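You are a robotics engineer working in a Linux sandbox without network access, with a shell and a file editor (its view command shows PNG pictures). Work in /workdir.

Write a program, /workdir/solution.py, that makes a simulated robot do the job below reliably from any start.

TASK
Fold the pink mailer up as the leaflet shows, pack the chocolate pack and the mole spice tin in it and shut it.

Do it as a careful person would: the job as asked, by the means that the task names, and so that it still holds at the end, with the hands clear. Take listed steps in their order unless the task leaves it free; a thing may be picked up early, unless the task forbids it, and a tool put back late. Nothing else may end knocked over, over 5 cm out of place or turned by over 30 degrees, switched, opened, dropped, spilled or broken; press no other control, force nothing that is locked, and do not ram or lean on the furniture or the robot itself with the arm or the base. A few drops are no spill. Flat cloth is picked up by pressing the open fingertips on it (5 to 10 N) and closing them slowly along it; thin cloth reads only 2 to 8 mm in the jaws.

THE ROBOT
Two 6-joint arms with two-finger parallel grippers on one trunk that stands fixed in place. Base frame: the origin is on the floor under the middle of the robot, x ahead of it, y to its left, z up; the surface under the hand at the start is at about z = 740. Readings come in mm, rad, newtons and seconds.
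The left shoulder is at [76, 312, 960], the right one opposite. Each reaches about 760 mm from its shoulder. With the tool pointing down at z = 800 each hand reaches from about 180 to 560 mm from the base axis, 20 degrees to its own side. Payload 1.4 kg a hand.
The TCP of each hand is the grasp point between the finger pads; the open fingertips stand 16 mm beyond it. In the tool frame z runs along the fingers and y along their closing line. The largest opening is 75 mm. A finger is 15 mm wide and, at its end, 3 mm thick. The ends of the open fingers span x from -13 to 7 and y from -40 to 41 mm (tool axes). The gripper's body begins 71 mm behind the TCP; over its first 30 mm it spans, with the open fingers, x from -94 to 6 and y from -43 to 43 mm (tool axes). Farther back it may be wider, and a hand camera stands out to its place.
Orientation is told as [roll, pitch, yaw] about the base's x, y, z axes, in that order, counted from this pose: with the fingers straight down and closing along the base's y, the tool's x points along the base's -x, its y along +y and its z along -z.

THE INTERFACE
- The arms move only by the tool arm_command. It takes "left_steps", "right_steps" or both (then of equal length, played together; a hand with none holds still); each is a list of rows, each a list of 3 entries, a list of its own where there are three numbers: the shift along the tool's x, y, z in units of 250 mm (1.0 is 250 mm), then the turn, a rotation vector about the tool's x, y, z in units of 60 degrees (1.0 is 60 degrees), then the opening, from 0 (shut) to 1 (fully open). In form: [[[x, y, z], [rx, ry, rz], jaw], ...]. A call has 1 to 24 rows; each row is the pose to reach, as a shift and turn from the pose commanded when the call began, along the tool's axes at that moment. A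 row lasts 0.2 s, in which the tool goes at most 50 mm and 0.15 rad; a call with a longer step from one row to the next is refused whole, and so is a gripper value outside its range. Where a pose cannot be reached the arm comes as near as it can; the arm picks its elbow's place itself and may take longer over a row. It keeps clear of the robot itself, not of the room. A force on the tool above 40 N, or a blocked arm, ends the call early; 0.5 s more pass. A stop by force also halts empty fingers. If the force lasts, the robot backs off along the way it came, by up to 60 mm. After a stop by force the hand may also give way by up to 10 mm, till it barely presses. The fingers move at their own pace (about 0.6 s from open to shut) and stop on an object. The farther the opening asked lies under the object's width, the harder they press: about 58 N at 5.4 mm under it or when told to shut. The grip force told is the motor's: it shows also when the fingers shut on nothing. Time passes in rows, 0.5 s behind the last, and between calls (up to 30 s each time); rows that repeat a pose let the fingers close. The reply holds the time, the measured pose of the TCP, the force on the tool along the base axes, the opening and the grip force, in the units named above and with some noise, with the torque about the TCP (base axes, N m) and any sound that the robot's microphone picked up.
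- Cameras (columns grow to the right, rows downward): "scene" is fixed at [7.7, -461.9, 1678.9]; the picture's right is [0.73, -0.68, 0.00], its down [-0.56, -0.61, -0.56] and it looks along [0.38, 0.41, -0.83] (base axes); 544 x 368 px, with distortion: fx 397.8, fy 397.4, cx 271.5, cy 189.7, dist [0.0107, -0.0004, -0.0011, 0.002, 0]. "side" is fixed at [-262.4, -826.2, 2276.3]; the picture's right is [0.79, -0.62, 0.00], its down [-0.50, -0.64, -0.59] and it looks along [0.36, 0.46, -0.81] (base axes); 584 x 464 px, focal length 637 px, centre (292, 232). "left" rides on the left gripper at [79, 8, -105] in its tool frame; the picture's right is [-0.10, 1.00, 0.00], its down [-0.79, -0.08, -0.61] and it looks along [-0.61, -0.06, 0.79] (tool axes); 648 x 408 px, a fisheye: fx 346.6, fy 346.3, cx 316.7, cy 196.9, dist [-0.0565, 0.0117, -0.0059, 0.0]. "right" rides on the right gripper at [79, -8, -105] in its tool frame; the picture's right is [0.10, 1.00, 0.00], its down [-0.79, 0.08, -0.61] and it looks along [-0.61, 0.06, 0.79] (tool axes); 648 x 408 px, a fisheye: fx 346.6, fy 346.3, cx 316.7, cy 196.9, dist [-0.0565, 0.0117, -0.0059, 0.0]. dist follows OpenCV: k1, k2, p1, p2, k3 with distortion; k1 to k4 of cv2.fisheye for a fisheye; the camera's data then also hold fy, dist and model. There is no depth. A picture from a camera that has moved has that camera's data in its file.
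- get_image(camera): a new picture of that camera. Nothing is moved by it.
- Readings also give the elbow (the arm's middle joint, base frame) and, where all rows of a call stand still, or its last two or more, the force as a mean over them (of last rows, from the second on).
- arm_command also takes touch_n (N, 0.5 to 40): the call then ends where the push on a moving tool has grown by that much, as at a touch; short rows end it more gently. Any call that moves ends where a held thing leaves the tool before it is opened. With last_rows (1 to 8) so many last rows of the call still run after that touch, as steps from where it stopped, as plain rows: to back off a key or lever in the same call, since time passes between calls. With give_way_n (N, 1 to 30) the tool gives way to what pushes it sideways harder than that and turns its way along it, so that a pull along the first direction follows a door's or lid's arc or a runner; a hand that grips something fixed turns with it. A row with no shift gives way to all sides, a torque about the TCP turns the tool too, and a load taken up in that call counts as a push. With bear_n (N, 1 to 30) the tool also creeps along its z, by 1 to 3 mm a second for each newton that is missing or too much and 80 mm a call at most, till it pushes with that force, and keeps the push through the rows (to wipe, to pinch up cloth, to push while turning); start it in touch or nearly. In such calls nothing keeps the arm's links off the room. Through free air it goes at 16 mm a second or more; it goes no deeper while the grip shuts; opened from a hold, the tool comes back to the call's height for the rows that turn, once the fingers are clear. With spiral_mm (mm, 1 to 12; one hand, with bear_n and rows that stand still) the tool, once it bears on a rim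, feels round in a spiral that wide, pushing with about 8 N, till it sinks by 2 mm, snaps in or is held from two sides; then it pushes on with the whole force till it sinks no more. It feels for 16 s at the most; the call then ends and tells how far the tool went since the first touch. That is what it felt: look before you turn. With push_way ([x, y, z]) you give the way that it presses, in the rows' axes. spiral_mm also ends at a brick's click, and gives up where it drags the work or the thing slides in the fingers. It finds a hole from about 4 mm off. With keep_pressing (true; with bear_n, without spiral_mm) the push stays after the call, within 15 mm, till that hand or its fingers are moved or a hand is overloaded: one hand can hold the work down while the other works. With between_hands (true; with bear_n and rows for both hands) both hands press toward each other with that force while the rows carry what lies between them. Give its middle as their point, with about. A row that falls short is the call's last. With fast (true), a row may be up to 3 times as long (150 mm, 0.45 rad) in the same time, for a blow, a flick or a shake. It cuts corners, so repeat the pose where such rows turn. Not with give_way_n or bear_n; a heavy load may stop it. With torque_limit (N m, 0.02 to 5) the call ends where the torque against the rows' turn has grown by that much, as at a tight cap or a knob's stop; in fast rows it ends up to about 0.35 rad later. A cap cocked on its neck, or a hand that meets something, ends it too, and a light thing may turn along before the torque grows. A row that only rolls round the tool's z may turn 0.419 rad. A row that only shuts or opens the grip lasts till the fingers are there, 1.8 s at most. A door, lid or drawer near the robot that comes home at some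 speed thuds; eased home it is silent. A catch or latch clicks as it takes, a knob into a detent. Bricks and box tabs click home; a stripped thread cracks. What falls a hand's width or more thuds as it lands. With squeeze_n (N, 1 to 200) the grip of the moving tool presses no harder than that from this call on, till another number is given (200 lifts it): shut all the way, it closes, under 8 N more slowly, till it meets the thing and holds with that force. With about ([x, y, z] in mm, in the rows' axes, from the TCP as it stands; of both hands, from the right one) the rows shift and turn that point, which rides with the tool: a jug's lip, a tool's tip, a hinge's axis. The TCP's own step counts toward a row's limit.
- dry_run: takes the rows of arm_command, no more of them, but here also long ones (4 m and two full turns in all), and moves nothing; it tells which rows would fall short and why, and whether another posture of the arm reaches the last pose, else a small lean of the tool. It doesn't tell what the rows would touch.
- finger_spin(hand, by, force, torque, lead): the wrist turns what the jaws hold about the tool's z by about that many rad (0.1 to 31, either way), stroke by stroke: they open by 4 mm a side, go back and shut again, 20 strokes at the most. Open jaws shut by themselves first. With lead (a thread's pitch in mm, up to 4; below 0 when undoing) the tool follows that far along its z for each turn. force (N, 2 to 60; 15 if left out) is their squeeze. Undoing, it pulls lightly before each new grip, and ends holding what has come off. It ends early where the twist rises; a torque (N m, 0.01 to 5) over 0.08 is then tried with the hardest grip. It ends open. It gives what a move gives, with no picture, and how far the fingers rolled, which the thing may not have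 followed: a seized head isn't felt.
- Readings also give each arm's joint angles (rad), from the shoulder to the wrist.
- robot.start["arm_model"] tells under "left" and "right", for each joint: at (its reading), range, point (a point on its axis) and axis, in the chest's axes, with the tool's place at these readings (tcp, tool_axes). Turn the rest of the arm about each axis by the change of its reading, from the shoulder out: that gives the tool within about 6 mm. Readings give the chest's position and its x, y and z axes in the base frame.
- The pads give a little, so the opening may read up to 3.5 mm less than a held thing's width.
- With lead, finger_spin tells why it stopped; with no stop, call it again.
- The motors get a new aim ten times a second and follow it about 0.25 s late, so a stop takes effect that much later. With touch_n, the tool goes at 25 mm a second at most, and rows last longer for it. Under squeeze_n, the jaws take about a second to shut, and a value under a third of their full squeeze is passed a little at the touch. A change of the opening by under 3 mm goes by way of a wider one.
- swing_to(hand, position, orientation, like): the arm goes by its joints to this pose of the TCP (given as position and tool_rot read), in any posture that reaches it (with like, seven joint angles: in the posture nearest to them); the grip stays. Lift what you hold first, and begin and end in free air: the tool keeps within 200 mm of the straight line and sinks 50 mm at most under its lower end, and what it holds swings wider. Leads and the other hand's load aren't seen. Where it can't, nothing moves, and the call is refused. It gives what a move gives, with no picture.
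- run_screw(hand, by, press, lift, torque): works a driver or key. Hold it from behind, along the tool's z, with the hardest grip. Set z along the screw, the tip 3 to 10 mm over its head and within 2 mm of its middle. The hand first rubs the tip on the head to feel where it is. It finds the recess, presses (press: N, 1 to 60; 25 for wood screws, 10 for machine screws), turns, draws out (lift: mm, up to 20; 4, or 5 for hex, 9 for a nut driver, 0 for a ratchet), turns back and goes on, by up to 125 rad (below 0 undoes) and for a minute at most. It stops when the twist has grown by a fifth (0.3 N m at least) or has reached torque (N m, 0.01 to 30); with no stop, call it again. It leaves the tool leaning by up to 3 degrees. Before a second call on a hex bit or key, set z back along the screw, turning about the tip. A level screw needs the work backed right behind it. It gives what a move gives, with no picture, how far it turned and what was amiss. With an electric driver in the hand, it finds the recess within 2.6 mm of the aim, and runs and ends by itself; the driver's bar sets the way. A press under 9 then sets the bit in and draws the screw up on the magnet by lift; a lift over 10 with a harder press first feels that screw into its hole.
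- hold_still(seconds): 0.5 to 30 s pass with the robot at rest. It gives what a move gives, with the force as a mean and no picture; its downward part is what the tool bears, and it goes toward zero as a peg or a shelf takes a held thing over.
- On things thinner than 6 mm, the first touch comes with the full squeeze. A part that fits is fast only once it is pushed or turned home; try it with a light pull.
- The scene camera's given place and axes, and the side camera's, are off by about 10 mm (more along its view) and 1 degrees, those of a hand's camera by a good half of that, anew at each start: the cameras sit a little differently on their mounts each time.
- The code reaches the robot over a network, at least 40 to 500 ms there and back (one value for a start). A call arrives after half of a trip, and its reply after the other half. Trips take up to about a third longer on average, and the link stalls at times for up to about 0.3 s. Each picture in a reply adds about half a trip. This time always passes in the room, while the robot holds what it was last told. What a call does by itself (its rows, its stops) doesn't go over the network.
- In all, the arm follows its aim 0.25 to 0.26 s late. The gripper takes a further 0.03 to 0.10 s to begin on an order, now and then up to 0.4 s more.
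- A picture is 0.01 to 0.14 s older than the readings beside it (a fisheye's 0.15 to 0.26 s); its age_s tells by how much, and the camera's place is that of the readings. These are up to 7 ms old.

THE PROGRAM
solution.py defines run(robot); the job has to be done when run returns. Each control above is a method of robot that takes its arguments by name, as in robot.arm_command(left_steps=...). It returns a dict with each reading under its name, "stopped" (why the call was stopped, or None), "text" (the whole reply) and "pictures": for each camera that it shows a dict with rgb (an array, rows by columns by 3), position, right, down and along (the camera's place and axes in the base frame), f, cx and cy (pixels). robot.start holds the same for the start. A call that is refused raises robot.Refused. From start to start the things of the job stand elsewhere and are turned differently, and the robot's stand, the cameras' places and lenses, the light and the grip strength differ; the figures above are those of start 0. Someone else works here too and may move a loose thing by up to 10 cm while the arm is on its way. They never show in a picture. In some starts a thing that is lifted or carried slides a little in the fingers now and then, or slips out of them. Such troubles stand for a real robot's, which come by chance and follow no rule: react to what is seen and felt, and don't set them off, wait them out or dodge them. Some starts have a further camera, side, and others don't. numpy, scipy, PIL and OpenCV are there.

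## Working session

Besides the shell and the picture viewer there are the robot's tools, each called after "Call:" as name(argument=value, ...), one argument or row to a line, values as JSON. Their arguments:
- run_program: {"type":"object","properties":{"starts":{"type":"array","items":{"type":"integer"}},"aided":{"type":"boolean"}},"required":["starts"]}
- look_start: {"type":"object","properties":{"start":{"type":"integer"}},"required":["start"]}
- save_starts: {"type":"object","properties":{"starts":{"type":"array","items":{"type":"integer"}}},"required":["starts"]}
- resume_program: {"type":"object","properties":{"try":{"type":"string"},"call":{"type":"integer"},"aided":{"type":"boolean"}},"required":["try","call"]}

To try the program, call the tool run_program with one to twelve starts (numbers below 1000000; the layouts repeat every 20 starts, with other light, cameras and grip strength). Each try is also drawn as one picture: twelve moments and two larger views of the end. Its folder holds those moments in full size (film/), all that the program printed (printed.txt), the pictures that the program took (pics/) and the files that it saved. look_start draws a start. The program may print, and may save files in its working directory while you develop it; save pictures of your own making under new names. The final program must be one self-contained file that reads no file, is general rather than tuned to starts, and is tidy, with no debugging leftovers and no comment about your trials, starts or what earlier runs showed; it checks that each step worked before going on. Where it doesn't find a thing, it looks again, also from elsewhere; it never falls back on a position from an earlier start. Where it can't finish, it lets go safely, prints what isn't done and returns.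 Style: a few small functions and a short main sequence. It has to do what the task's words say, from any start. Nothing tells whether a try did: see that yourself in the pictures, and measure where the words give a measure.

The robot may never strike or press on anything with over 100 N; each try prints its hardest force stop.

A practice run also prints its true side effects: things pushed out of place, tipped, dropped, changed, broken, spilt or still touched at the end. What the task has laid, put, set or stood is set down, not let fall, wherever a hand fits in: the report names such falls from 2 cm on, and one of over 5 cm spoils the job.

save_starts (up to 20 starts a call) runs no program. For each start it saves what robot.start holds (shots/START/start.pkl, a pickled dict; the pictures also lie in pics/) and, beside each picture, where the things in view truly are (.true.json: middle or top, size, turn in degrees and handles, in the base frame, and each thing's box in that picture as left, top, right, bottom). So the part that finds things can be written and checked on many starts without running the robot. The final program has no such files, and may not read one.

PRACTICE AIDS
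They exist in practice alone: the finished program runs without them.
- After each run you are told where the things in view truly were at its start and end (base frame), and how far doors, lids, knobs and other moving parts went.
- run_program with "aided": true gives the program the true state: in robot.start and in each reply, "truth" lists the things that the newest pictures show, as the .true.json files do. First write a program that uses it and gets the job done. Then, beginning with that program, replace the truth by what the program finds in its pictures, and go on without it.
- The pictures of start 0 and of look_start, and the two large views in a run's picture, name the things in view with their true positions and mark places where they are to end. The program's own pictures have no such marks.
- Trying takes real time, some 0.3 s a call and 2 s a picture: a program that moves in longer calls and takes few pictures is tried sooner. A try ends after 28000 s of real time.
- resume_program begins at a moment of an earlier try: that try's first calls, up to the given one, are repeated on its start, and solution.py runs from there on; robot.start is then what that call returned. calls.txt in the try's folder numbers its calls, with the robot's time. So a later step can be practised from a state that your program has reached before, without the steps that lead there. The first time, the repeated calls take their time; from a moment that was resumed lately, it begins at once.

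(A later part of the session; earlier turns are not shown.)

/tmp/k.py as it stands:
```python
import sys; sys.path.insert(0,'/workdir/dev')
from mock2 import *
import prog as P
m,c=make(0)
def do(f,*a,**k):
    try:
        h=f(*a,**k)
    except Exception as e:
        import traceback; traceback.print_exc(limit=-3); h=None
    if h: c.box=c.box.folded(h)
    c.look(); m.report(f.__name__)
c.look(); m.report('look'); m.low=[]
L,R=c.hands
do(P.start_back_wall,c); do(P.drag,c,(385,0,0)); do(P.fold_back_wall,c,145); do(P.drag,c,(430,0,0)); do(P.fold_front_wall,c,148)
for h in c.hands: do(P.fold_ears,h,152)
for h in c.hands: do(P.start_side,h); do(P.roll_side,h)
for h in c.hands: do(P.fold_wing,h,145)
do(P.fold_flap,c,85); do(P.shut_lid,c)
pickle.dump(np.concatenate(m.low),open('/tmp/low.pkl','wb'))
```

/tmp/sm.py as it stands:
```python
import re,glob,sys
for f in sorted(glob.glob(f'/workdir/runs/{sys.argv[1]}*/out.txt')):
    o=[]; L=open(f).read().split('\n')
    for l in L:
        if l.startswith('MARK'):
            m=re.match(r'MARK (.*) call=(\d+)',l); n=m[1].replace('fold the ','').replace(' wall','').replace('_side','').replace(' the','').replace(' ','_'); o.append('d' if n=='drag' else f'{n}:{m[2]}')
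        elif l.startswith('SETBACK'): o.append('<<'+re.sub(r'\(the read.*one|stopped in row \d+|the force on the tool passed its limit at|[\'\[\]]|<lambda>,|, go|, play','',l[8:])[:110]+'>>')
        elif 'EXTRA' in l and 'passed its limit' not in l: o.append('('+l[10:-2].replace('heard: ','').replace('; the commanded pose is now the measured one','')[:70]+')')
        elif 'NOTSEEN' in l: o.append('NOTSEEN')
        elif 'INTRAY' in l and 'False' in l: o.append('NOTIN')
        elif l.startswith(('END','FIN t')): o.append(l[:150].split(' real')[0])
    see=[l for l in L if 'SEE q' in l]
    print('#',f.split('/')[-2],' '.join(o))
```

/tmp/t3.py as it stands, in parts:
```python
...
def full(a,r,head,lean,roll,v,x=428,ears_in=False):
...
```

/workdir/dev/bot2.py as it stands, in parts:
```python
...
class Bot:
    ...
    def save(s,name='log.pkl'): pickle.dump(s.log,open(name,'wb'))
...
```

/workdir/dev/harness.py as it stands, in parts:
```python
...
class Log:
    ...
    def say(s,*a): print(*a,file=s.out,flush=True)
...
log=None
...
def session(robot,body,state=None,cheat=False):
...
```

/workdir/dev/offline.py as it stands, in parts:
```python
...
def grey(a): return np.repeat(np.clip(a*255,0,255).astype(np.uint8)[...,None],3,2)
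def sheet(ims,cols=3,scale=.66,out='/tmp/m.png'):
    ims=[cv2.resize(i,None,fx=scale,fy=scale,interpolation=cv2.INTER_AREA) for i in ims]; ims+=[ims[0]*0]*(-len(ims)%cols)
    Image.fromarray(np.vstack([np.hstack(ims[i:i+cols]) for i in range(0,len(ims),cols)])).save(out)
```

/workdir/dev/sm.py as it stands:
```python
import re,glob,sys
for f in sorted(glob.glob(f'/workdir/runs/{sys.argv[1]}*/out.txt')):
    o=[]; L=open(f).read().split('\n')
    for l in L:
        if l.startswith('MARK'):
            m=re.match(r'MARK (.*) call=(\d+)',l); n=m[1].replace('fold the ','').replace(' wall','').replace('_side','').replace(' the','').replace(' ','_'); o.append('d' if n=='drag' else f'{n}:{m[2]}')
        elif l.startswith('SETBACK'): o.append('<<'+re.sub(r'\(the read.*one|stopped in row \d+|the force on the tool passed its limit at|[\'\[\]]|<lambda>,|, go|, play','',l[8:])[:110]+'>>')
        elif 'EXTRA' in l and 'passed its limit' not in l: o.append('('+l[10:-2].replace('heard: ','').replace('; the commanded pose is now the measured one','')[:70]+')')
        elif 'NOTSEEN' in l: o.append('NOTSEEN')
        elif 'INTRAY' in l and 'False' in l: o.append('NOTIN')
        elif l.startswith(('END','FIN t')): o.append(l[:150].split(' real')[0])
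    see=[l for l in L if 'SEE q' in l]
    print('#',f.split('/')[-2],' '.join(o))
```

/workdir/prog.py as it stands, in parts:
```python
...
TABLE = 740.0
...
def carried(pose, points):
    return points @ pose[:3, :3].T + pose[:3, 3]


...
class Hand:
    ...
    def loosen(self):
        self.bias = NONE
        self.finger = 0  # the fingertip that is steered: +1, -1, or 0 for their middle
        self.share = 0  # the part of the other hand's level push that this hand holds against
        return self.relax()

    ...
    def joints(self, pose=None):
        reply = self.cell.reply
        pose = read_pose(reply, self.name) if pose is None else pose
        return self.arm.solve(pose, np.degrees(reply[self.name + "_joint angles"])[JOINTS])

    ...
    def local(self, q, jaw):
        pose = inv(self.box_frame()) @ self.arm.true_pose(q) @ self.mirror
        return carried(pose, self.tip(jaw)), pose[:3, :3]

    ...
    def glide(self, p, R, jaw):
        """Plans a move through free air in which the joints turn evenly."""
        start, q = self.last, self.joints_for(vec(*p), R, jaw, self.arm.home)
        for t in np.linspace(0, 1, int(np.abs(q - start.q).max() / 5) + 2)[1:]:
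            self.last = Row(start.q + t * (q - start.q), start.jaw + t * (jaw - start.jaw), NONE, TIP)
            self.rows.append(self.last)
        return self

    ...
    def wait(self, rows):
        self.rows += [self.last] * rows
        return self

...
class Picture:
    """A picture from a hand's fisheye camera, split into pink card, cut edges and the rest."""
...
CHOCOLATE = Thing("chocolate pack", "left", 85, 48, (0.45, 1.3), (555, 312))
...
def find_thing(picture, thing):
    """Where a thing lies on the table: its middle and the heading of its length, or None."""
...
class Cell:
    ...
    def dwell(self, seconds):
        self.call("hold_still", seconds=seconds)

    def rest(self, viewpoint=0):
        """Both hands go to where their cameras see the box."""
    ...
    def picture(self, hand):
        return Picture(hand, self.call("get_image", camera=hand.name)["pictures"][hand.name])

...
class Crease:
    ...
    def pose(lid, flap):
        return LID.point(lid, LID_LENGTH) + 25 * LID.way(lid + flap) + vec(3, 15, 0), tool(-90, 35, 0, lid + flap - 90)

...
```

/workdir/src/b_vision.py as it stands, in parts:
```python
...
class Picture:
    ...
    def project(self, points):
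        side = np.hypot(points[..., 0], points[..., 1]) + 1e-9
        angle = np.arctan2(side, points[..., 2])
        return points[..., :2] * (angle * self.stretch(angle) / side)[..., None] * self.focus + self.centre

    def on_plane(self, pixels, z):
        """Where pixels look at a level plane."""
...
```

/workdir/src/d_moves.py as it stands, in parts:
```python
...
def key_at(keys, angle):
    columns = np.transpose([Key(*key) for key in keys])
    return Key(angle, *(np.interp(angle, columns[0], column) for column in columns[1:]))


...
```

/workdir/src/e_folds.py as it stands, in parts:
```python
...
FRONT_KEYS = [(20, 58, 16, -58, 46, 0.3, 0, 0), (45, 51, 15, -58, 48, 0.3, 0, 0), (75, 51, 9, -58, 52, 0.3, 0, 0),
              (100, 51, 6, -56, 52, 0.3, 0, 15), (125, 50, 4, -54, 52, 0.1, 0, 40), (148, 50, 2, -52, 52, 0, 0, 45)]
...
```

```bash
cd /workdir && python3 dev/k.py start_front_wall fold_front_wall roll_side 2>&1 | head -40; cat > /tmp/t4.py <<'EOF'
import sys; sys.path.insert(0,'/tmp')
from t3 import *
for a in (20,30,45,60,75,90,100,115,125,140,149):
    k=key_at(FRONT_KEYS,a); d=full(a,k.radius,k.heading,k.lean,k.roll,70)
    print(a,'keygap %.0f'%k.gap,None if d is None else ' '.join(f'{n}={v:.0f}' for n,v in d.items()))
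print('ears in')
for a in (58,75,91):
    k=key_at(FRONT_KEYS,a); d=full(a,k.radius,k.heading,k.lean,k.roll,70,x=408,ears_in=True)
    print(a,'keygap %.0f'%k.gap,None if d is None else ' '.join(f'{n}={v:.0f}' for n,v in d.items()))
EOF
python3 /tmp/t4.py; python3 dev/sm.py 076 | cut -c1-420
```

```text
== start_front_wall l t=52 calls=21
   fold_walls>start_front_wall>hold rj5/flap:1
   fold_walls>start_front_wall>raise_ear lfing+/left inner:2
   fold_walls>start_front_wall>fold ltip-/other:10
   fold_walls>start_front_wall>release rj5/flap:1
== fold_front_wall l t=91 calls=37
   fold_walls>fold_front_wall>hold rj5/flap:-25 rrail/flap:-2 rrack/lid:-2 rrack/back:-1 rrail/lid:-1
   fold_walls>fold_front_wall>release rj5/flap:-24 rrack/lid:-2 rrack/back:-1 rrail/lid:-1
   fold_walls>look>rest rrail/flap:-2
== roll_side t=167 calls=79
   roll_side>swing_back_wall>fold lfing-/left wing:-1 lfing+/left wing:-0
   roll_side>swing_front_wall lcam/body:4
   roll_side>reach lfing+/left inner:-1 lfing-/left inner:-1
   roll_side>lock_side>settle lfing-/front:-10 lfing-/left front ear:-8 lj5/other:11
   roll_side>lock_side lfing-/front:-10 lfing-/left front ear:-8 lfing+/left front ear:1 lj5/other:13
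   roll_side>release rj5/other:13
== roll_side t=220 calls=108
   roll_side>hold lrail/left inner:2 lrail/left rim:2
   roll_side>reach rfing+/right inner:-1 rfing-/right inner:-1
   roll_side>lock_side>settle rfing+/front:-11 rfing+/right front ear:-8 rj5/other:11
   roll_side>lock_side rfing+/front:-10 rfing+/right front ear:-8 rfing-/right front ear:1 rj5/other:12
   roll_side>release lrail/left inner:2 lrail/left rim:2 lj5/other:13
20 keygap 16 gap=22 ear=-90 rest=49 table=6 body=33 other=52 J=22 j=3
30 keygap 16 gap=21 ear=-90 rest=52 table=14 body=36 other=58 J=22 j=3
45 keygap 15 gap=18 ear=-90 rest=49 table=24 body=45 other=55 J=23 j=3
60 keygap 12 gap=11 ear=-90 rest=37 table=34 body=58 other=61 J=24 j=3
75 keygap 9 gap=9 ear=-90 rest=32 table=38 body=71 other=64 J=25 j=3
90 keygap 7 gap=9 ear=-90 rest=32 table=40 body=72 other=55 J=29 j=3
100 keygap 6 gap=8 ear=-81 rest=32 table=40 body=74 other=47 J=31 j=3
115 keygap 5 gap=7 ear=-67 rest=32 table=40 body=74 other=47 J=35 j=3
125 keygap 4 gap=6 ear=-55 rest=31 table=40 body=77 other=42 J=37 j=3
140 keygap 3 gap=4 ear=-45 rest=25 table=33 body=87 other=42 J=39 j=3
149 keygap 2 gap=3 ear=-42 rest=22 table=27 body=91 other=43 J=40 j=3
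ears in
58 keygap 12 gap=12 ear=-90 rest=39 table=33 body=36 other=54 J=20 j=3
75 keygap 9 gap=9 ear=-90 rest=32 table=38 body=51 other=59 J=21 j=3
91 keygap 7 gap=8 ear=-90 rest=33 table=40 body=52 other=47 J=25 j=3
# 076_start100 park:32 park:48 d lift_back:105 d d back_up:140 d lift_front:168 front_up:192 << (right hand):  40 N  <lambda>, fold_front_wall, swing_front_wall, fold, go>> d front_up:215 d left_ears_in:240 right_ears_in:270 start:300 roll:312 (click) d seat:358 start:366 start:379 roll:391 (click) seat:415 d pack:430 (stopped in row 4 (left hand): the force on the tool changed by as much) pack:449 left_wing:466 d le
# 076_start101 park:32 park:52 d lift_back:109 d back_up:137 d lift_front:165 front_up:188 d left_ears_in:214 right_ears_in:244 d start:281 roll:293 (click) d seat:344 start:352 roll:364 (click) seat:388 d pack:403 pack:420 left_wing:437 d right_wing:463 flap:482 shut_lid:497 end:515 FIN t=1126
# 076_start107 park:32 d d lift_back:96 d back_up:124 d lift_front:152 front_up:176 d left_ears_in:202 right_ears_in:232 start:262 roll:275 (click) d seat:329 start:337 roll:349 seat:381 (click) d pack:402 pack:419 left_wing:436 d left_wing:462 right_wing:481 d flap:507 shut_lid:522 end:541 FIN t=1024
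# 076_start109 park:32 park:48 d d lift_back:113 d back_up:141 d lift_front:169 front_up:192 d left_ears_in:218 right_ears_in:248 start:278 roll:291 (click) d seat:337 start:345 roll:357 roll:389 (click) seat:411 d pack:427 pack:445 left_wing:462 d left_wing:488 right_wing:507 d flap:533 shut_lid:548 end:566 FIN t=1039
# 076_start111 park:32 park:48 d d d d lift_back:126 d back_up:154 d lift_front:182 front_up:205 d left_ears_in:231 right_ears_in:261 start:291 d roll:310 seat:351 start:359 roll:371 (click) d seat:402 d pack:417 pack:434 left_wing:451 right_wing:470 d flap:496 shut_lid:511 end:529 FIN t=946
# 076_start112 park:32 d d lift_back:97 d back_up:125 d lift_front:153 front_up:176 d left_ears_in:202 right_ears_in:232 start:262 roll:274 (click) seat:318 start:326 d roll:345 (click) seat:369 d pack:384 pack:401 left_wing:418 right_wing:437 d flap:463 shut_lid:478 end:496 FIN t=979
# 076_start113 park:32 d d lift_back:96 d back_up:124 d lift_front:152 front_up:175 d left_ears_in:201 right_ears_in:231 d start:268 roll:280 d seat:328 start:336 start:348 roll:360 (click) d seat:391 d pack:406 pack:423 left_wing:441 right_wing:460 d flap:486 shut_lid:501 end:519 FIN t=1063
# 076_start114 park:32 park:51 d lift_back:109 d back_up:137 d lift_front:165 front_up:188 d left_ears_in:214 right_ears_in:244 d start:281 roll:293 (click) d seat:339 start:347 roll:360 (click) d seat:391 d pack:406 pack:423 left_wing:440 right_wing:459 d flap:485 shut_lid:501 end:520 FIN t=1088
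# 076_start115 park:34 park:50 d d lift_back:114 d back_up:142 (right hand out of reach, approached as far as the arm can: row 4 (row ) <<a pose is out of reach <lambda>, fold_back_wall, hold, go, play>> (right hand out of reach, approached as far as the arm can: row 3 (row ) (right hand out of reach, approached as far as the arm can: row 2 (row ) (right hand out of reach, approached as far as the arm can: row 2 (row
# 076_start116 park:32 park:49 d lift_back:106 d d back_up:141 d lift_front:169 front_up:192 d left_ears_in:218 right_ears_in:248 start:278 d roll:297 (click) seat:336 start:344 roll:356 (click) d seat:387 d pack:403 pack:421 left_wing:438 right_wing:457 d flap:483 shut_lid:498 end:516 FIN t=919
# 076_start117 park:32 d lift_back:89 d back_up:117 d lift_front:145 front_up:168 d left_ears_in:194 right_ears_in:224 start:254 roll:266 (click) d seat:312 start:320 roll:333 (click) seat:357 d pack:372 pack:391 left_wing:410 right_wing:429 d flap:455 shut_lid:470 end:489 FIN t=881
# 076_start118 park:32 park:48 d lift_back:107 d d back_up:143 d lift_front:171 front_up:194 d left_ears_in:220 right_ears_in:250 start:280 start:292 roll:304 (click) d seat:350 start:358 roll:371 (click) seat:395 d pack:411 pack:429 left_wing:446 d left_wing:472 right_wing:491 d right_wing:517 d flap:543 shut_lid:559 end:577 FIN t=1194
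```

```bash
cd /workdir && cat dev/rerun.py; ls runs/077_start210 runs/076_start101; cat dev/harness.py; cat dev/full.py
```

```text
"""replays an unaided try offline: perfect moves, recorded pictures. rerun.py RUN_startS"""
import sys,json,glob,os; sys.path.insert(0,'/workdir/dev')
from mock2 import Mock
from harness import *
import prog as P, harness as H
from PIL import Image
run_=sys.argv[1]; d='/workdir/runs/'+run_; os.chdir(d)
files=sorted((f for f in glob.glob('pics/*.png') if not f.startswith('pics/000')),key=lambda f:int(f[5:].split('_')[0]))
class R(Mock):
    def get_image(s,camera):
        f=files.pop(0); assert camera in f,(f,camera); H.log.say('  PIC',f[5:-4])
        return dict(text='',stopped=None,pictures={camera:{**json.load(open(f[:-3]+'json')),'rgb':np.array(Image.open(f).convert('RGB'))}})
    def arm_command(s,squeeze_n=None,**k):
        r=Mock.arm_command(s,**k)
        if squeeze_n==22: r['text']='heard: click'
        return r
P.check_grip=lambda *a:None; Hand.level=property(lambda s:0.,lambda s,v:None); Hand.bear=lambda s:s.wait(1)
m=R(int(run_.split('start')[1])); m.last['t']=0
def body(c):
    P.prepare(c); P.fold_walls(c); P.fold_all_ears(c); P.fold_sides(c); P.pack_things(c); P.close_lid(c)
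session(m,body)
runs/076_start101:
109.state
130.state
137.state
158.state
165.state
188.state
207.state
214.state
244.state
274.state
281.state
293.state
32.state
337.state
344.state
352.state
364.state
388.state
396.state
403.state
420.state
437.state
456.state
463.state
482.state
497.state
515.state
52.state
68.state
calls.txt
film
film.png
out.txt
pics
pics.pkl
printed.txt
solution.py
start.pkl

runs/077_start210:
110.state
117.state
138.state
145.state
168.state
187.state
204.state
211.state
241.state
271.state
283.state
290.state
32.state
329.state
337.state
344.state
356.state
380.state
388.state
395.state
409.state
418.state
438.state
455.state
472.state
48.state
491.state
498.state
517.state
536.state
543.state
558.state
89.state
calls.txt
film
film.png
out.txt
pics
pics.pkl
printed.txt
solution.py
start.pkl
"""dev wrapper round prog.py: logs every call with the truth, keeps pictures and states"""
import sys,pickle,time,traceback,os
sys.path.insert(0,'/workdir')
import numpy as np, prog
from prog import *
F=lambda v,n=0:','.join(f'{x+1e-9:.{n}f}' for x in v).replace('-0,','0,')
NAMES={'front':'front wall','back':'back wall','lid':'lid','flap':'tuck flap'}
for s_ in ('left','right'):
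    for a_,b_ in (('front ear','front ear'),('back ear','back ear'),('wing','lid wing'),('outer','outer wall'),('rim','wall top'),('inner','inner wall')): NAMES[s_+' '+a_]=s_+' '+b_
SHORT={n:(''.join(w[0] for w in t.split()).upper() if ' ' in t else t) for n,t in NAMES.items()}
class Log:
    def __init__(s): s.out=open('out.txt','w'); s.truth={}; s.shown={}; s.calls=0; s.pics=[]; s.t0=time.time(); s.cpu0=time.process_time(); s.t=0; s.gauge=None; s.cell=None; s.cheat=False
    def say(s,*a): print(*a,file=s.out,flush=True)
    def note(s,r):
        s.seen={t['name'].replace('pink mailer ',''):t for t in r.get('truth',[])}; s.truth.update(s.seen); s.t=r.get('t',s.t)
    def true_place(s):
        m=s.truth.get('pink mailer')
        if m is None: return None
        P=on_table((*m['centre'][:2],m['yaw']+90))
        if s.gauge is not None: P=s.gauge@P
        return vec(P[0,3],P[1,3],np.degrees(np.arctan2(P[1,0],P[0,0])))
    def true_angles(s): return {n:s.truth[t]['now'] for n,t in NAMES.items() if t in s.truth}
    def changes(s):
        now={SHORT[n]:f'{a:.0f}'.replace('-0','0') for n,a in s.true_angles().items()}
        if s.true_place() is not None and s.cell is not None:
            P=inv(on_table(s.cell.box.place))@on_table(s.true_place()); now['box']=F([P[0,3],P[1,3],np.degrees(np.arctan2(P[1,0],P[0,0]))])+(f"/t{s.truth['pink mailer']['tilt']}" if s.truth['pink mailer']['tilt'] else '')
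        for k,n in (('choc','chocolate pack'),('tin','mole spice tin')):
            if n in s.truth: now[k]=F(s.truth[n]['centre'])
        o=' '.join(f'{k}={v}' for k,v in now.items() if s.shown.get(k,'0')!=v); s.shown.update(now); return o
    def where(s):
        st=[f.name for f in traceback.extract_stack() if f.filename.endswith('prog.py') and f.name not in('call','play','go','<lambda>','<listcomp>','<genexpr>','run','ensure')]
        return '>'.join(st[-2:])
    def mark(s,name):
        c=s.cell; robot,pics=c.robot,c.pictures; c.robot=None; c.pictures=[]; c.reply={k:v for k,v in c.reply.items() if k!='pictures'}
        pickle.dump(dict(cell=c,calls=s.calls,truth=s.truth,gauge=s.gauge),open(f'{s.calls}.state','wb')); c.robot=robot; c.pictures=pics
        s.say(f'MARK {name} call={s.calls} t={s.t:.0f} real={time.time()-s.t0:.0f} cpu={time.process_time()-s.cpu0:.0f}')
log=None
def wrap(owner,name):
    def deco(f):
        old=getattr(owner,name); setattr(owner,name,lambda *a,**k:f(old,*a,**k))
    return deco
@wrap(Cell,'call')
def _(old,c,control,**kw):
    try: r=old(c,control,**kw)
    except Setback as e: log.calls+=1; log.say('REFUSED',control,str(e)[:300]); raise
    log.calls+=1; log.note(r); log.cell=c
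    extra=[l[:170] for l in r['text'].split('\n') if not l.startswith(('t:','left_','right_','chest','left joints','right joints','stops so far','taken'))]
    if extra: log.say('  EXTRA',extra)
    if control=='get_image':
        d={k:v for k,v in r['pictures'][kw['camera']].items() if k!='rgb'}; d['png']=cv2.imencode('.png',r['pictures'][kw['camera']]['rgb'])[1]
        log.pics.append(dict(cam=kw['camera'],data=d,reply={k:v for k,v in c.reply.items() if k!='pictures'},where=log.where(),call=log.calls,place=log.true_place(),angles=log.true_angles(),box=c.box.state.copy(),
            items={n:log.truth.get(n) for n in('chocolate pack','mole spice tin')},cal={h.name:(h.arm.errors.copy(),h.arm.mount.copy()) for h in c.hands}))
    if control=='hold_still': log.say(' dwell',log.changes())
    return r
@wrap(Cell,'play')
def _(old,c,**kw):
    act=[h for h in c.hands if h.rows]; w=log.where()
    try: old(c,**kw)
    finally:
        o=[]
        for h in act:
            a=h.aim(); p,R=h.local(h.joints(),h.opening()); f=np.array(c.reply[h.name+'_wrist_force'])@h.box_frame()[:3,:3]
            o.append(f"{h.name[0]} {F(p,1)} e {F(a.p+h.bias-p)} r{norm(turn_of(a.R.T@R)):.0f} F {F(f)} j{h.opening():.{int(3<h.opening()<12)}f}"+(f" g{c.reply[h.name+'_gripper_force']:.0f}" if h.opening()>3 and c.reply[h.name+'_gripper_force']>2 else '')+(f" b {F(h.bias)}" if h.bias.any() else ''))
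        for h in c.hands:
            f=norm(c.reply[h.name+'_wrist_force'])
            if h not in act and f>30: o.append(f'({h.name[0]} F{f:.0f})')
        log.say(f'{log.calls} {w}:',' | '.join(o),log.changes())
@wrap(prog,'refine')
def _(old,pictures,box,spread,*a,**k):
    r=old(pictures,box,spread,*a,**k); log.quality=r[2]; log.fit=r[0]
    if not np.any(spread): log.say(f'  sight {pictures[0].hand.name[0]} q={r[2]:.2f} box {F(box.place)} cam {F(shift_between(pictures[0].pose,r[1][0]),1)}')
    return r
@wrap(Cell,'measure')
def _(old,c,*a,**k):
    t=time.process_time(); ok=old(c,*a,**k); log.pics[-1]['args']=a; b=log.fit; T=log.true_angles(); tp=log.true_place()
    log.say(f'  SEE q={log.quality:.2f} cpu={time.process_time()-t:.1f} at {F(b.place,1)}',f'err {F(b.place-tp,1)}' if tp is not None else '',' '.join(f'{SHORT[n]}={b[n]:.0f}'+(f'({b[n]-T[n]:+.0f})' if n in T and abs(b[n]-T[n])>=1.5 else '') for n in NAMES if abs(b[n])>2 or abs(T.get(n,0))>2))
    if not ok: log.say('  NOTSEEN')
    if log.cheat and tp is not None and (not ok or np.abs(b.place-tp).max()>3 or max(abs(b[n]-T[n]) for n in T)>6):
        c.box=Box(np.r_[tp,b.state[3:]]).folded(T); log.say('  CHEAT'); return True
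    return ok
@wrap(prog,'calibrate')
def _(old,c,views):
    old(c,views); m=fit_arms(c); log.gauge=None; tp=log.true_place()
    log.say('  CAL miss',F(m,1),'place',F(c.box.place,1),'true',tp)
    for h in c.hands: log.say('  ',h.name,F(h.arm.errors,1),'mount',F(shift_between(h.arm.told_mount,h.arm.mount),1))
    if tp is not None: log.gauge=on_table(c.box.place)@inv(on_table(tp))
@wrap(prog,'attempt')
def _(old,c,action,*hopes):
    n=[f for f in traceback.extract_stack() if f.filename.endswith('prog.py')][-1]
    fr=sys._getframe(2); log.mark(fr.f_locals.get('what') or (action.__code__.co_names or ('?',))[0]); return old(c,action,*hopes)
@wrap(Cell,'back_off')
def _(old,c):
    e=sys.exc_info()[1]; log.say('SETBACK',str(e)[:200],[f.name for f in traceback.extract_tb(e.__traceback__) if f.filename.endswith('prog.py')][1:6] if e else ''); old(c)
@wrap(prog,'find_thing')
def _(old,p,thing):
    r=old(p,thing); t=log.truth.get({'c':'chocolate pack','s':'mole spice tin'}[thing.name[0]])
    if 'note' not in log.where():
        tp=None if t is None else carried(np.eye(4) if log.gauge is None else log.gauge,vec(*t['centre']))
        log.say('  FIND',thing.name,None if r is None else F(r),'true',None if t is None else F([*tp,t['yaw'],t.get('tilt',0)]))
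    return r
@wrap(prog,'lies_in_tray')
def _(old,c,thing):
    r=old(c,thing); log.say('  INTRAY',thing.name,r); return r
def session(robot,body,state=None,cheat=False):
    global log
    log=Log(); log.cheat=cheat; log.note(robot.start)
    try:
        if state:
            st=pickle.load(open('/workdir/runs/'+state+'.state','rb')); c=st['cell']; c.robot=robot; log.calls=st['calls']; log.truth={**st['truth'],**log.truth}; log.gauge=st['gauge']
        else:
            pickle.dump({k:(v if k!='pictures' else {n:{a:b for a,b in p.items() if a!='rgb'} for n,p in v.items()}) for k,v in robot.start.items()},open('start.pkl','wb')); c=Cell(robot)
        log.cell=c; body(c)
    except Exception as e:
        log.say('END',repr(e),[f'{f.name}:{f.lineno}' for f in traceback.extract_tb(e.__traceback__)][1:])
    log.say(f'FIN t={log.t:.0f} real={time.time()-log.t0:.0f} cpu={time.process_time()-log.cpu0:.0f} clock={time.strftime("%H:%M:%S")}')
    pickle.dump(log.pics,open('pics.pkl','wb'))
def mark(name): log.mark(name)
def state_of(robot):
    import glob,re
    n=os.getcwd().split('start')[-1]
    for f in sorted(glob.glob(f'/workdir/runs/*_start{n}/out.txt'),reverse=True):
        for call,t in re.findall(r'MARK .* call=(\d+) t=(\d+)',open(f).read()):
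            if abs(int(t)-robot.start['t'])<1.2:
                s=f.split('/')[-2]+'/'+call; r=pickle.load(open(f'/workdir/runs/{s}.state','rb'))['cell'].reply
                if norm(np.subtract(r['left_position'],robot.start['left_position']))<1.5: return s
import sys; sys.path.insert(0,'/workdir/dev')
from harness import *
import prog as P, harness as H
def body(c):
    P.prepare(c); P.fold_walls(c); P.fold_all_ears(c)
    for h in c.hands: P.fold_side(h)
    P.pack_things(c); P.close_lid(c); mark('end')
def run(robot): session(robot,body,cheat=False)
```

```bash
cd /workdir && grep -h "FIND" runs/076_*/out.txt | grep choc | head -70; grep -n "FIND\|pick\|PIC 4[0-2]" runs/077_start210/out.txt | sed -n 1,60p | cut -c1-170
```

```text
  FIND chocolate pack 582,199,173 true 582,199,750,-7,0
  FIND chocolate pack 583,198,173 true 582,199,750,-7,0
  FIND chocolate pack 554,313,0 true 551,314,750,0,0
  FIND chocolate pack 553,316,1 true 554,313,750,0,0
  FIND chocolate pack 553,316,1 true 554,313,750,0,0
  FIND chocolate pack 551,260,135 true 551,260,750,-45,0
  FIND chocolate pack 635,217,141 true 633,217,750,-39,0
  FIND chocolate pack 635,215,141 true 633,217,750,-39,0
  FIND chocolate pack 552,311,180 true 552,311,750,0,0
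  FIND chocolate pack 552,314,180 true 554,311,750,0,0
  FIND chocolate pack 552,314,180 true 554,311,750,0,0
  FIND chocolate pack 469,294,24 true 472,292,750,25,0
  FIND chocolate pack 470,297,24 true 472,292,750,25,0
  FIND chocolate pack 553,310,0 true 555,307,750,1,0
  FIND chocolate pack 555,312,1 true 555,307,750,1,0
  FIND chocolate pack 555,312,1 true 555,307,750,1,0
  FIND chocolate pack 521,213,149 true 522,212,750,-29,0
  FIND chocolate pack 522,211,149 true 522,212,750,-29,0
  FIND chocolate pack 556,312,0 true 555,311,750,2,0
  FIND chocolate pack 556,315,1 true 557,310,750,2,0
  FIND chocolate pack 555,314,0 true 557,310,750,2,0
  FIND chocolate pack 472,308,24 true 471,308,750,-155,0
  FIND chocolate pack 473,311,25 true 471,308,750,-155,0
  FIND chocolate pack 553,308,180 true 551,309,750,-179,0
  FIND chocolate pack 553,311,0 true 552,311,750,-179,0
  FIND chocolate pack 553,312,0 true 552,311,750,-179,0
  FIND chocolate pack 492,445,171 true 494,444,750,172,0
  FIND chocolate pack 493,445,171 true 495,444,750,172,0
  FIND chocolate pack 494,443,171 true 495,444,750,172,0
  FIND chocolate pack 459,203,56 true 463,200,750,58,0
  FIND chocolate pack 460,204,57 true 463,200,750,58,0
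  FIND chocolate pack 556,311,1 true 558,309,750,1,0
  FIND chocolate pack 556,315,1 true 554,312,750,1,0
  FIND chocolate pack 556,314,1 true 554,312,750,1,0
  FIND chocolate pack 598,174,170 true 600,172,750,-7,0
  FIND chocolate pack 605,237,172 true 603,236,750,-7,0
  FIND chocolate pack 605,236,172 true 603,236,750,-7,0
  FIND chocolate pack 550,310,180 true 550,311,750,0,0
  FIND chocolate pack 551,313,1 true 552,311,750,0,0
  FIND chocolate pack 550,313,0 true 552,311,750,0,0
  FIND chocolate pack 465,314,20 true 465,315,750,20,0
  FIND chocolate pack 467,317,20 true 465,315,750,20,0
  FIND chocolate pack 554,311,1 true 553,313,750,1,0
  FIND chocolate pack 554,314,1 true 555,312,750,1,0
  FIND chocolate pack None true 474,278,750,1,0
  FIND chocolate pack 474,278,1 true 474,278,750,1,0
  FIND chocolate pack 476,280,1 true 474,278,750,1,0
  FIND chocolate pack 556,240,111 true 559,241,750,110,0
  FIND chocolate pack 558,239,111 true 559,241,750,110,0
  FIND chocolate pack 557,307,179 true 557,309,750,179,0
  FIND chocolate pack 558,309,180 true 557,308,750,179,0
  FIND chocolate pack 558,310,180 true 557,308,750,179,0
  FIND chocolate pack 564,359,61 true 564,361,750,-118,0
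  FIND chocolate pack 566,361,61 true 565,360,750,-118,0
  FIND chocolate pack 566,361,61 true 565,360,750,-118,0
  FIND chocolate pack 462,209,91 true 461,211,750,-88,0
  FIND chocolate pack 464,206,91 true 461,211,750,-88,0
  FIND chocolate pack 551,311,179 true 550,314,750,1,0
  FIND chocolate pack 553,313,180 true 552,313,750,1,0
  FIND chocolate pack 553,314,179 true 552,313,750,1,0
73:  FIND chocolate pack 570,356,109 true None
78:  FIND spice tin 465,-140,169 true None
81:33 park>pick: r 106.0,219.9,56.0 e 0,0,0 r0 F 1,0,0 j75 
84:  FIND spice tin 464,-140,98 true None
86:35 pick>settle: r 117.4,210.8,30.0 e 0,0,0 r0 F 1,0,0 j75 
88:36 park>pick: r 117.4,210.8,6.0 e 0,0,0 r0 F 1,0,0 j75 
90:37 park>pick: r 117.4,210.8,6.0 e 0,0,-0 r0 F 1,0,0 j0 
107:  FIND spice tin 545,-256,154 true None
774:  PIC 401_left
776:  PIC 402_right
824:  PIC 427_left
826:  PIC 428_right
868:  FIND chocolate pack 573,357,109 true None
870:398 pack>pick: l 167.5,364.8,56.0 e 0,0,0 r0 F 0,0,-1 j75 
873:  FIND chocolate pack 611,330,104 true None
875:400 pack>pick: l 203.6,337.2,56.0 e 0,0,0 r0 F 0,0,-1 j75 
878:  FIND chocolate pack 636,310,103 true None
880:402 pack>pick: l 228.1,320.7,56.0 e 0,0,0 r0 F 0,0,-1 j75 
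883:  FIND chocolate pack 624,322,103 true None
885:404 pack>pick: l 216.5,329.6,56.0 e 0,0,0 r0 F 0,0,-1 j75 
888:  FIND chocolate pack 646,302,103 true None
889:SETBACK the chocolate pack does not keep its place ['<lambda>', 'pack', 'pick']
902:410 park>pick: l 224.4,314.6,56.0 e 0,0,0 r0 F 0,0,-1 j75 
905:  FIND chocolate pack None true None
907:412 pick>seek: l 38.5,269.5,190.0 e 0,0,-0 r0 F 0,0,-1 j75 
910:  FIND chocolate pack 636,309,103 true None
911:SETBACK a pose is out of reach ['<lambda>', 'park', 'pick', 'settle', 'to']
925:419 park>pick: l 227.8,319.0,56.0 e 0,0,0 r0 F 0,0,-1 j75 
928:  FIND chocolate pack 624,322,103 true None
930:421 park>pick: l 216.6,329.1,56.0 e 0,0,0 r0 F 0,0,-1 j75 
933:  FIND chocolate pack 646,301,103 true None
935:423 park>pick: l 236.1,307.9,56.0 e 0,0,0 r0 F 0,0,-1 j75 
938:  FIND chocolate pack 636,308,103 true None
940:425 pick>settle: l 234.0,307.3,30.0 e 0,0,0 r0 F 0,0,-1 j75 
942:426 park>pick: l 234.0,307.3,6.0 e 0,0,0 r0 F 0,0,-1 j75 
944:427 park>pick: l 234.0,307.3,6.0 e 0,0,-0 r0 F 0,0,-1 j0 
961:  FIND chocolate pack 552,305,178 true None
974:  FIND chocolate pack 551,308,179 true None
976:441 pack>pick: l 140.6,307.9,56.0 e 0,0,0 r0 F 0,0,-1 j75 
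979:  FIND chocolate pack 551,308,179 true None
981:443 pick>settle: l 148.8,308.3,30.0 e 0,0,0 r0 F 0,0,-1 j75 
983:444 pack>pick: l 148.8,308.3,6.0 e 0,0,0 r0 F 0,0,-1 j75 
985:445 pack>pick: l 148.8,308.3,6.0 e 0,0,-0 r0 F 0,0,-1 j0 
1013:  FIND spice tin 548,-258,137 true None
1015:458 pack>pick: r 133.9,259.8,56.0 e 0,0,0 r0 F 1,0,0 j75 
1018:  FIND spice tin 547,-257,120 true None
1020:460 pick>settle: r 147.7,257.4,30.0 e 0,0,0 r0 F 1,0,0 j75 
1022:461 pack>pick: r 147.7,257.4,6.0 e 0,0,0 r0 F 1,0,0 j75 
1024:462 pack>pick: r 147.7,257.4,6.0 e 0,0,-0 r0 F 1,0,0 j0 
```

```bash
cd /workdir && cat > /tmp/t5.py <<'EOF'
import sys,pickle,copy; sys.path.insert(0,'/workdir'); sys.path.insert(0,'/workdir/dev')
from prog import *
import prog
F=lambda v,n=0:','.join(f'{x+1e-9:.{n}f}' for x in v)
def load(run):
    import glob
    pics=pickle.load(open(f'/workdir/runs/{run}/pics.pkl','rb'))
    c=pickle.load(open(sorted(glob.glob(f'/workdir/runs/{run}/*.state'))[0],'rb'))['cell']
    return c,pics
def pic(c,p,f=None):
    c.reply=p['reply']; h=getattr(c,p['cam']); h.arm.errors,h.arm.mount=p['cal'][h.name]
    rgb=cv2.imdecode(p['data']['png'],1)
    return Picture(h,{**p['data'],'rgb':rgb if f is None else f(rgb)})
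if __name__=='__main__':
    c,pics=load('077_start210')
    for p in pics:
        if p['cam']=='left' and ('pick' in p['where'] or 'seek' in p['where']):
            P=pic(c,p); r=find_thing(P,CHOCOLATE); h=P.hand
            print(p['call'],p['where'],'est',None if r is None else F(r),'cam',F(P.pose[:3,3]),'q',F(P.q),'mockq',F(h.joints()),'age',p['data'].get('age_s'))
    print(F(c.left.arm.errors,1)); print(c.left.arm.limits)
EOF
python3 /tmp/t5.py; sed -n 395,430p runs/077_start210/calls.txt | cut -c1-150
```

```text
30 seek>picture est 570,356,109 cam 361,279,1045 q 3,40,59,84,88,3 mockq 3,40,59,85,89,3 age 0.244
397 seek>picture est 573,357,109 cam 360,277,1043 q 3,39,61,84,88,4 mockq 3,40,60,85,89,3 age 0.233
399 pick>picture est 611,330,104 cam 539,476,877 q -10,64,45,71,71,-80 mockq -10,64,43,71,71,-80 age 0.239
401 pick>picture est 636,310,103 cam 574,448,874 q -6,64,46,62,71,-81 mockq -6,64,45,62,72,-81 age 0.235
403 pick>picture est 624,322,103 cam 599,442,857 q -7,75,25,71,63,-82 mockq -7,76,23,73,63,-82 age 0.261
405 pick>picture est 646,302,103 cam 590,441,875 q -5,70,34,68,71,-81 mockq -5,70,33,68,72,-81 age 0.257
411 pick>picture est None cam 595,425,874 q -4,76,22,74,72,-79 mockq -3,75,24,72,72,-79 age 0.262
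413 seek>picture est 636,309,103 cam 361,279,1043 q 3,39,61,84,88,3 mockq 3,40,60,85,89,3 age 0.247
420 pick>picture est 624,322,103 cam 600,441,862 q -7,74,26,71,63,-82 mockq -7,75,25,71,63,-82 age 0.238
422 pick>picture est 646,301,103 cam 590,440,877 q -5,69,35,67,71,-81 mockq -5,70,34,68,72,-81 age 0.234
424 pick>picture est 636,308,103 cam 597,416,873 q -2,62,52,50,73,-79 mockq -2,62,50,50,74,-79 age 0.25
435 seek>picture est 552,305,178 cam 361,279,1041 q 3,39,61,83,88,3 mockq 3,40,60,85,89,3 age 0.232
440 seek>picture est 551,308,179 cam 360,278,1046 q 3,39,60,85,88,4 mockq 3,40,60,85,89,3 age 0.26
442 pick>picture est 551,308,179 cam 429,318,880 q -2,47,77,40,88,-2 mockq -2,47,77,40,88,-3 age 0.23
0.6,-0.2,-0.1,-2.4,1.2,0.4,-2.7,0.3,-2.4,0.0,-0.8,-0.6,0.7,1.0,-1.9,-0.0,-1.4,-0.3
[[-148.0001551   -88.0000148     2.00019566  -88.0000148     2.00019566
  -118.00008495]
 [ 173.00002258  118.00008495  175.00021824   88.0000148   178.00022526
   118.00008495]]
395 691.7 s get_image
396 695.2 s arm_command
397 695.3 s get_image
398 699.9 s arm_command
399 699.9 s get_image
400 701.5 s arm_command
401 701.6 s get_image
402 703.8 s arm_command
403 703.8 s get_image
404 705.6 s arm_command
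405 705.6 s get_image
406 707.3 s arm_command
407 710.5 s arm_command
408 710.6 s get_image
409 710.7 s get_image
410 716.0 s arm_command
411 716.1 s get_image
412 720.5 s arm_command
413 720.6 s get_image
414 722.0 s arm_command
415 723.6 s arm_command
416 725.6 s arm_command
417 725.7 s get_image
418 725.8 s get_image
419 731.3 s arm_command
420 731.4 s get_image
421 733.0 s arm_command
422 733.0 s get_image
423 735.0 s arm_command
424 735.0 s get_image
425 736.3 s arm_command
426 737.6 s arm_command
427 740.6 s arm_command
428 744.2 s arm_command
429 745.0 s arm_command
430 745.8 s arm_command
```

```bash
cd /workdir && cat > /tmp/t6.py <<'EOF'
import sys; sys.path.insert(0,'/tmp')
from t5 import *
c,pics=load('077_start210'); ims=[]
for p in pics:
    if p['call'] in (399,401,403,405,411,424):
        P=pic(c,p); im=np.ascontiguousarray(cv2.imdecode(p['data']['png'],1))
        for z in (0,20):
            cs=np.c_[cv2.boxPoints(((636,309),(85,48),103)),[TABLE+z]*4]
            pts=np.concatenate([np.linspace(a,b,10) for a,b in zip(cs,np.roll(cs,-1,0))])
            cv2.polylines(im,[np.int32(P.project(carried(inv(P.pose),pts)))],True,(0,0,255),1)
        for y in range(200,460,50):
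            pts=np.c_[np.linspace(400,800,20),[y]*20,[TABLE]*20]; cv2.polylines(im,[np.int32(P.project(carried(inv(P.pose),pts)))],False,(0,200,0),1)
        cv2.putText(im,str(p['call']),(10,30),0,1,(255,255,0),2); ims.append(im)
from PIL import Image
Image.fromarray(np.vstack([np.hstack(ims[i:i+2]) for i in (0,2,4)])).save('/tmp/m.png')
EOF
python3 /tmp/t6.py
```

```text
(no output)
```

View /tmp/m.png

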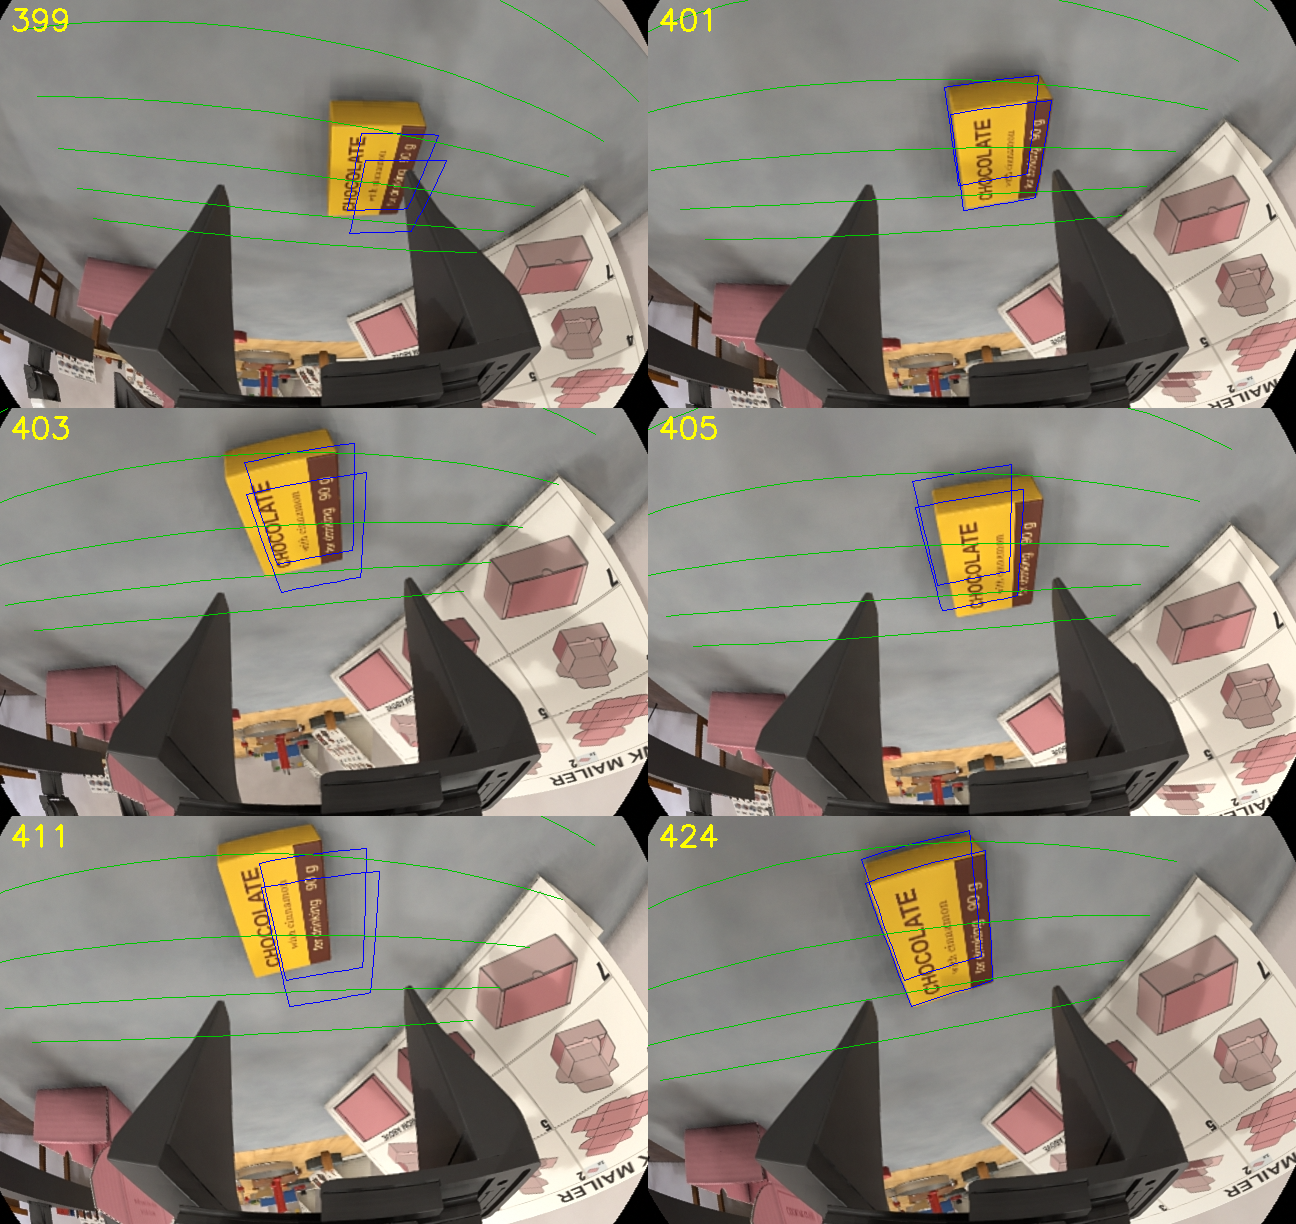

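```bash
cd /workdir && cat > /tmp/t7.py <<'EOF'
import sys; sys.path.insert(0,'/tmp')
from t5 import *
c,pics=load('077_start210')
px={399:(584,188),401:(578,121),403:(559,68),405:(584,119),411:(540,61),424:(550,60)}
for p in pics:
    if p['call'] in px:
        P=pic(c,p); print(p['call'],F(P.on_plane(np.array([px[p['call']]],float),TABLE)[0]))
EOF
python3 /tmp/t7.py
```

```text
399 842,341
401 838,343
403 794,357
405 870,331
411 764,361
424 837,342
```

```bash
cd /workdir && cat > solution.py <<'EOF'
import sys; sys.path.insert(0,'/workdir/dev')
from harness import *
import prog as P, harness as H
def body(c):
    h=c.left; c.rest(1)
    def go(q,tag):
        p,R=h.local(np.array(q,float),75)
        h.loosen().glide(p+10*Z,R,75).wait(2).go()
        for k in range(2):
            pic=c.picture(h); H.log.say(tag,k,'q',F(pic.q,1),'joints',F(np.degrees(c.reply['left_joint angles']),1),'sent',F(h.sent,1),c.reply['left_wrist_force'])
            if k==0: c.dwell(2)
    go((3,40,59,84,88,3),'seek')
    go((-6,64,46,62,71,-81),'A')
    go((-7,75,25,71,63,-82),'B')
    go((-5,70,34,68,71,-81),'C')
    go((-2,62,52,50,73,-79),'D')
    go((-5,70,34,68,71,-81),'C')
    go((-6,64,46,62,71,-81),'A')
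def run(robot): session(robot,body)
EOF
```

```text
(no output)
```

Call:
run_program(
  starts=[210],
  aided=true,
)

```text
start 210: the program ran to its end; ended at 40 s after 31 calls; force stops 0; side effects: none; picture: runs/080_start210/film.png
truly, at the start (base frame, mm): pink mailer middle [401.0, 97.0, 741.0], turned -104.0 degrees; chocolate pack middle [565.0, 362.0, 750.0], turned 110.0 degrees; pink mailer inside top [405.0, 96.0, 743.0], turned -104.0 degrees; mole spice tin middle [466.0, -138.0, 750.0], turned -64.0 degrees; pink mailer left inner wall middle [447.0, 280.0, 741.0], turned to -0.0 degrees (shut 90.0, open 0.0); pink mailer left wall top middle [439.0, 247.0, 741.0], turned to -0.0 degrees (shut 90.0, open 0.0); pink mailer left front ear middle [348.0, 221.0, 741.0], turned to -0.0 degrees (shut 90.0, open 0.0); pink mailer left outer wall middle [430.0, 213.0, 741.0], turned to -0.0 degrees (shut 90.0, open 0.0); pink mailer left back ear middle [506.0, 181.0, 741.0], turned to 0.0 degrees (shut 90.0, open 0.0); pink mailer front wall middle [321.0, 117.0, 741.0], turned to 0.0 degrees (shut 90.0, open 0.0); pink mailer back wall middle [482.0, 76.0, 741.0], turned to -0.0 degrees (shut 90.0, open 0.0); pink mailer left lid wing middle [585.0, 154.0, 741.0], turned to 0.0 degrees (shut 90.0, open 0.0); pink mailer right front ear middle [296.0, 12.0, 741.0], turned to -0.0 degrees (shut 90.0, open 0.0); pink mailer lid middle [561.0, 57.0, 741.0], turned to -0.0 degrees (shut 90.0, open 0.0); pink mailer right inner wall middle [355.0, -87.0, 741.0], turned to -0.0 degrees (shut 90.0, open 0.0); pink mailer right outer wall middle [372.0, -20.0, 741.0], turned to -0.0 degrees (shut 90.0, open 0.0)
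truly, at the end (base frame, mm): pink mailer middle [401.0, 97.0, 741.0], turned -104.0 degrees; chocolate pack middle [565.0, 362.0, 750.0], turned 110.0 degrees; pink mailer inside top [405.0, 96.0, 743.0], turned -104.0 degrees; mole spice tin middle [466.0, -138.0, 750.0], turned -64.0 degrees; pink mailer left inner wall middle [447.0, 280.0, 741.0], turned to -0.0 degrees (shut 90.0, open 0.0); pink mailer left wall top middle [439.0, 247.0, 741.0], turned to -0.0 degrees (shut 90.0, open 0.0); pink mailer left back ear middle [506.0, 181.0, 741.0], turned to 0.0 degrees (shut 90.0, open 0.0); pink mailer left lid wing middle [585.0, 154.0, 741.0], turned to 0.0 degrees (shut 90.0, open 0.0); pink mailer left outer wall middle [430.0, 213.0, 741.0], turned to -0.0 degrees (shut 90.0, open 0.0); pink mailer right inner wall middle [355.0, -87.0, 741.0], turned to -0.0 degrees (shut 90.0, open 0.0); pink mailer left front ear middle [348.0, 221.0, 741.0], turned to -0.0 degrees (shut 90.0, open 0.0); pink mailer right wall top middle [363.0, -54.0, 741.0], turned to -0.0 degrees (shut 90.0, open 0.0); pink mailer lid middle [561.0, 57.0, 741.0], turned to -0.0 degrees (shut 90.0, open 0.0); pink mailer back wall middle [482.0, 76.0, 741.0], turned to -0.0 degrees (shut 90.0, open 0.0); pink mailer right outer wall middle [372.0, -20.0, 741.0], turned to -0.0 degrees (shut 90.0, open 0.0); pink mailer right front ear middle [296.0, 12.0, 741.0], turned to -0.0 degrees (shut 90.0, open 0.0)
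truly, parts that move: pink mailer left inner wall turns from 90 (shut) to 0 (open) degrees: -0 at the start, -0 to -0 on the way, -0 at the end; pink mailer left wall top turns from 90 (shut) to 0 (open) degrees: -0 at the start, -0 to -0 on the way, -0 at the end; pink mailer left front ear turns from 90 (shut) to 0 (open) degrees: -0 at the start, -0 to -0 on the way, -0 at the end; pink mailer left outer wall turns from 90 (shut) to 0 (open) degrees: -0 at the start, -0 to -0 on the way, -0 at the end; pink mailer left back ear turns from 90 (shut) to 0 (open) degrees: 0 at the start, 0 to 0 on the way, 0 at the end; pink mailer front wall turns from 90 (shut) to 0 (open) degrees: 0 at the start, 0 to 0 on the way, 0 at the end; pink mailer back wall turns from 90 (shut) to 0 (open) degrees: -0 at the start, -0 to -0 on the way, -0 at the end; pink mailer left lid wing turns from 90 (shut) to 0 (open) degrees: 0 at the start, 0 to 0 on the way, 0 at the end
```

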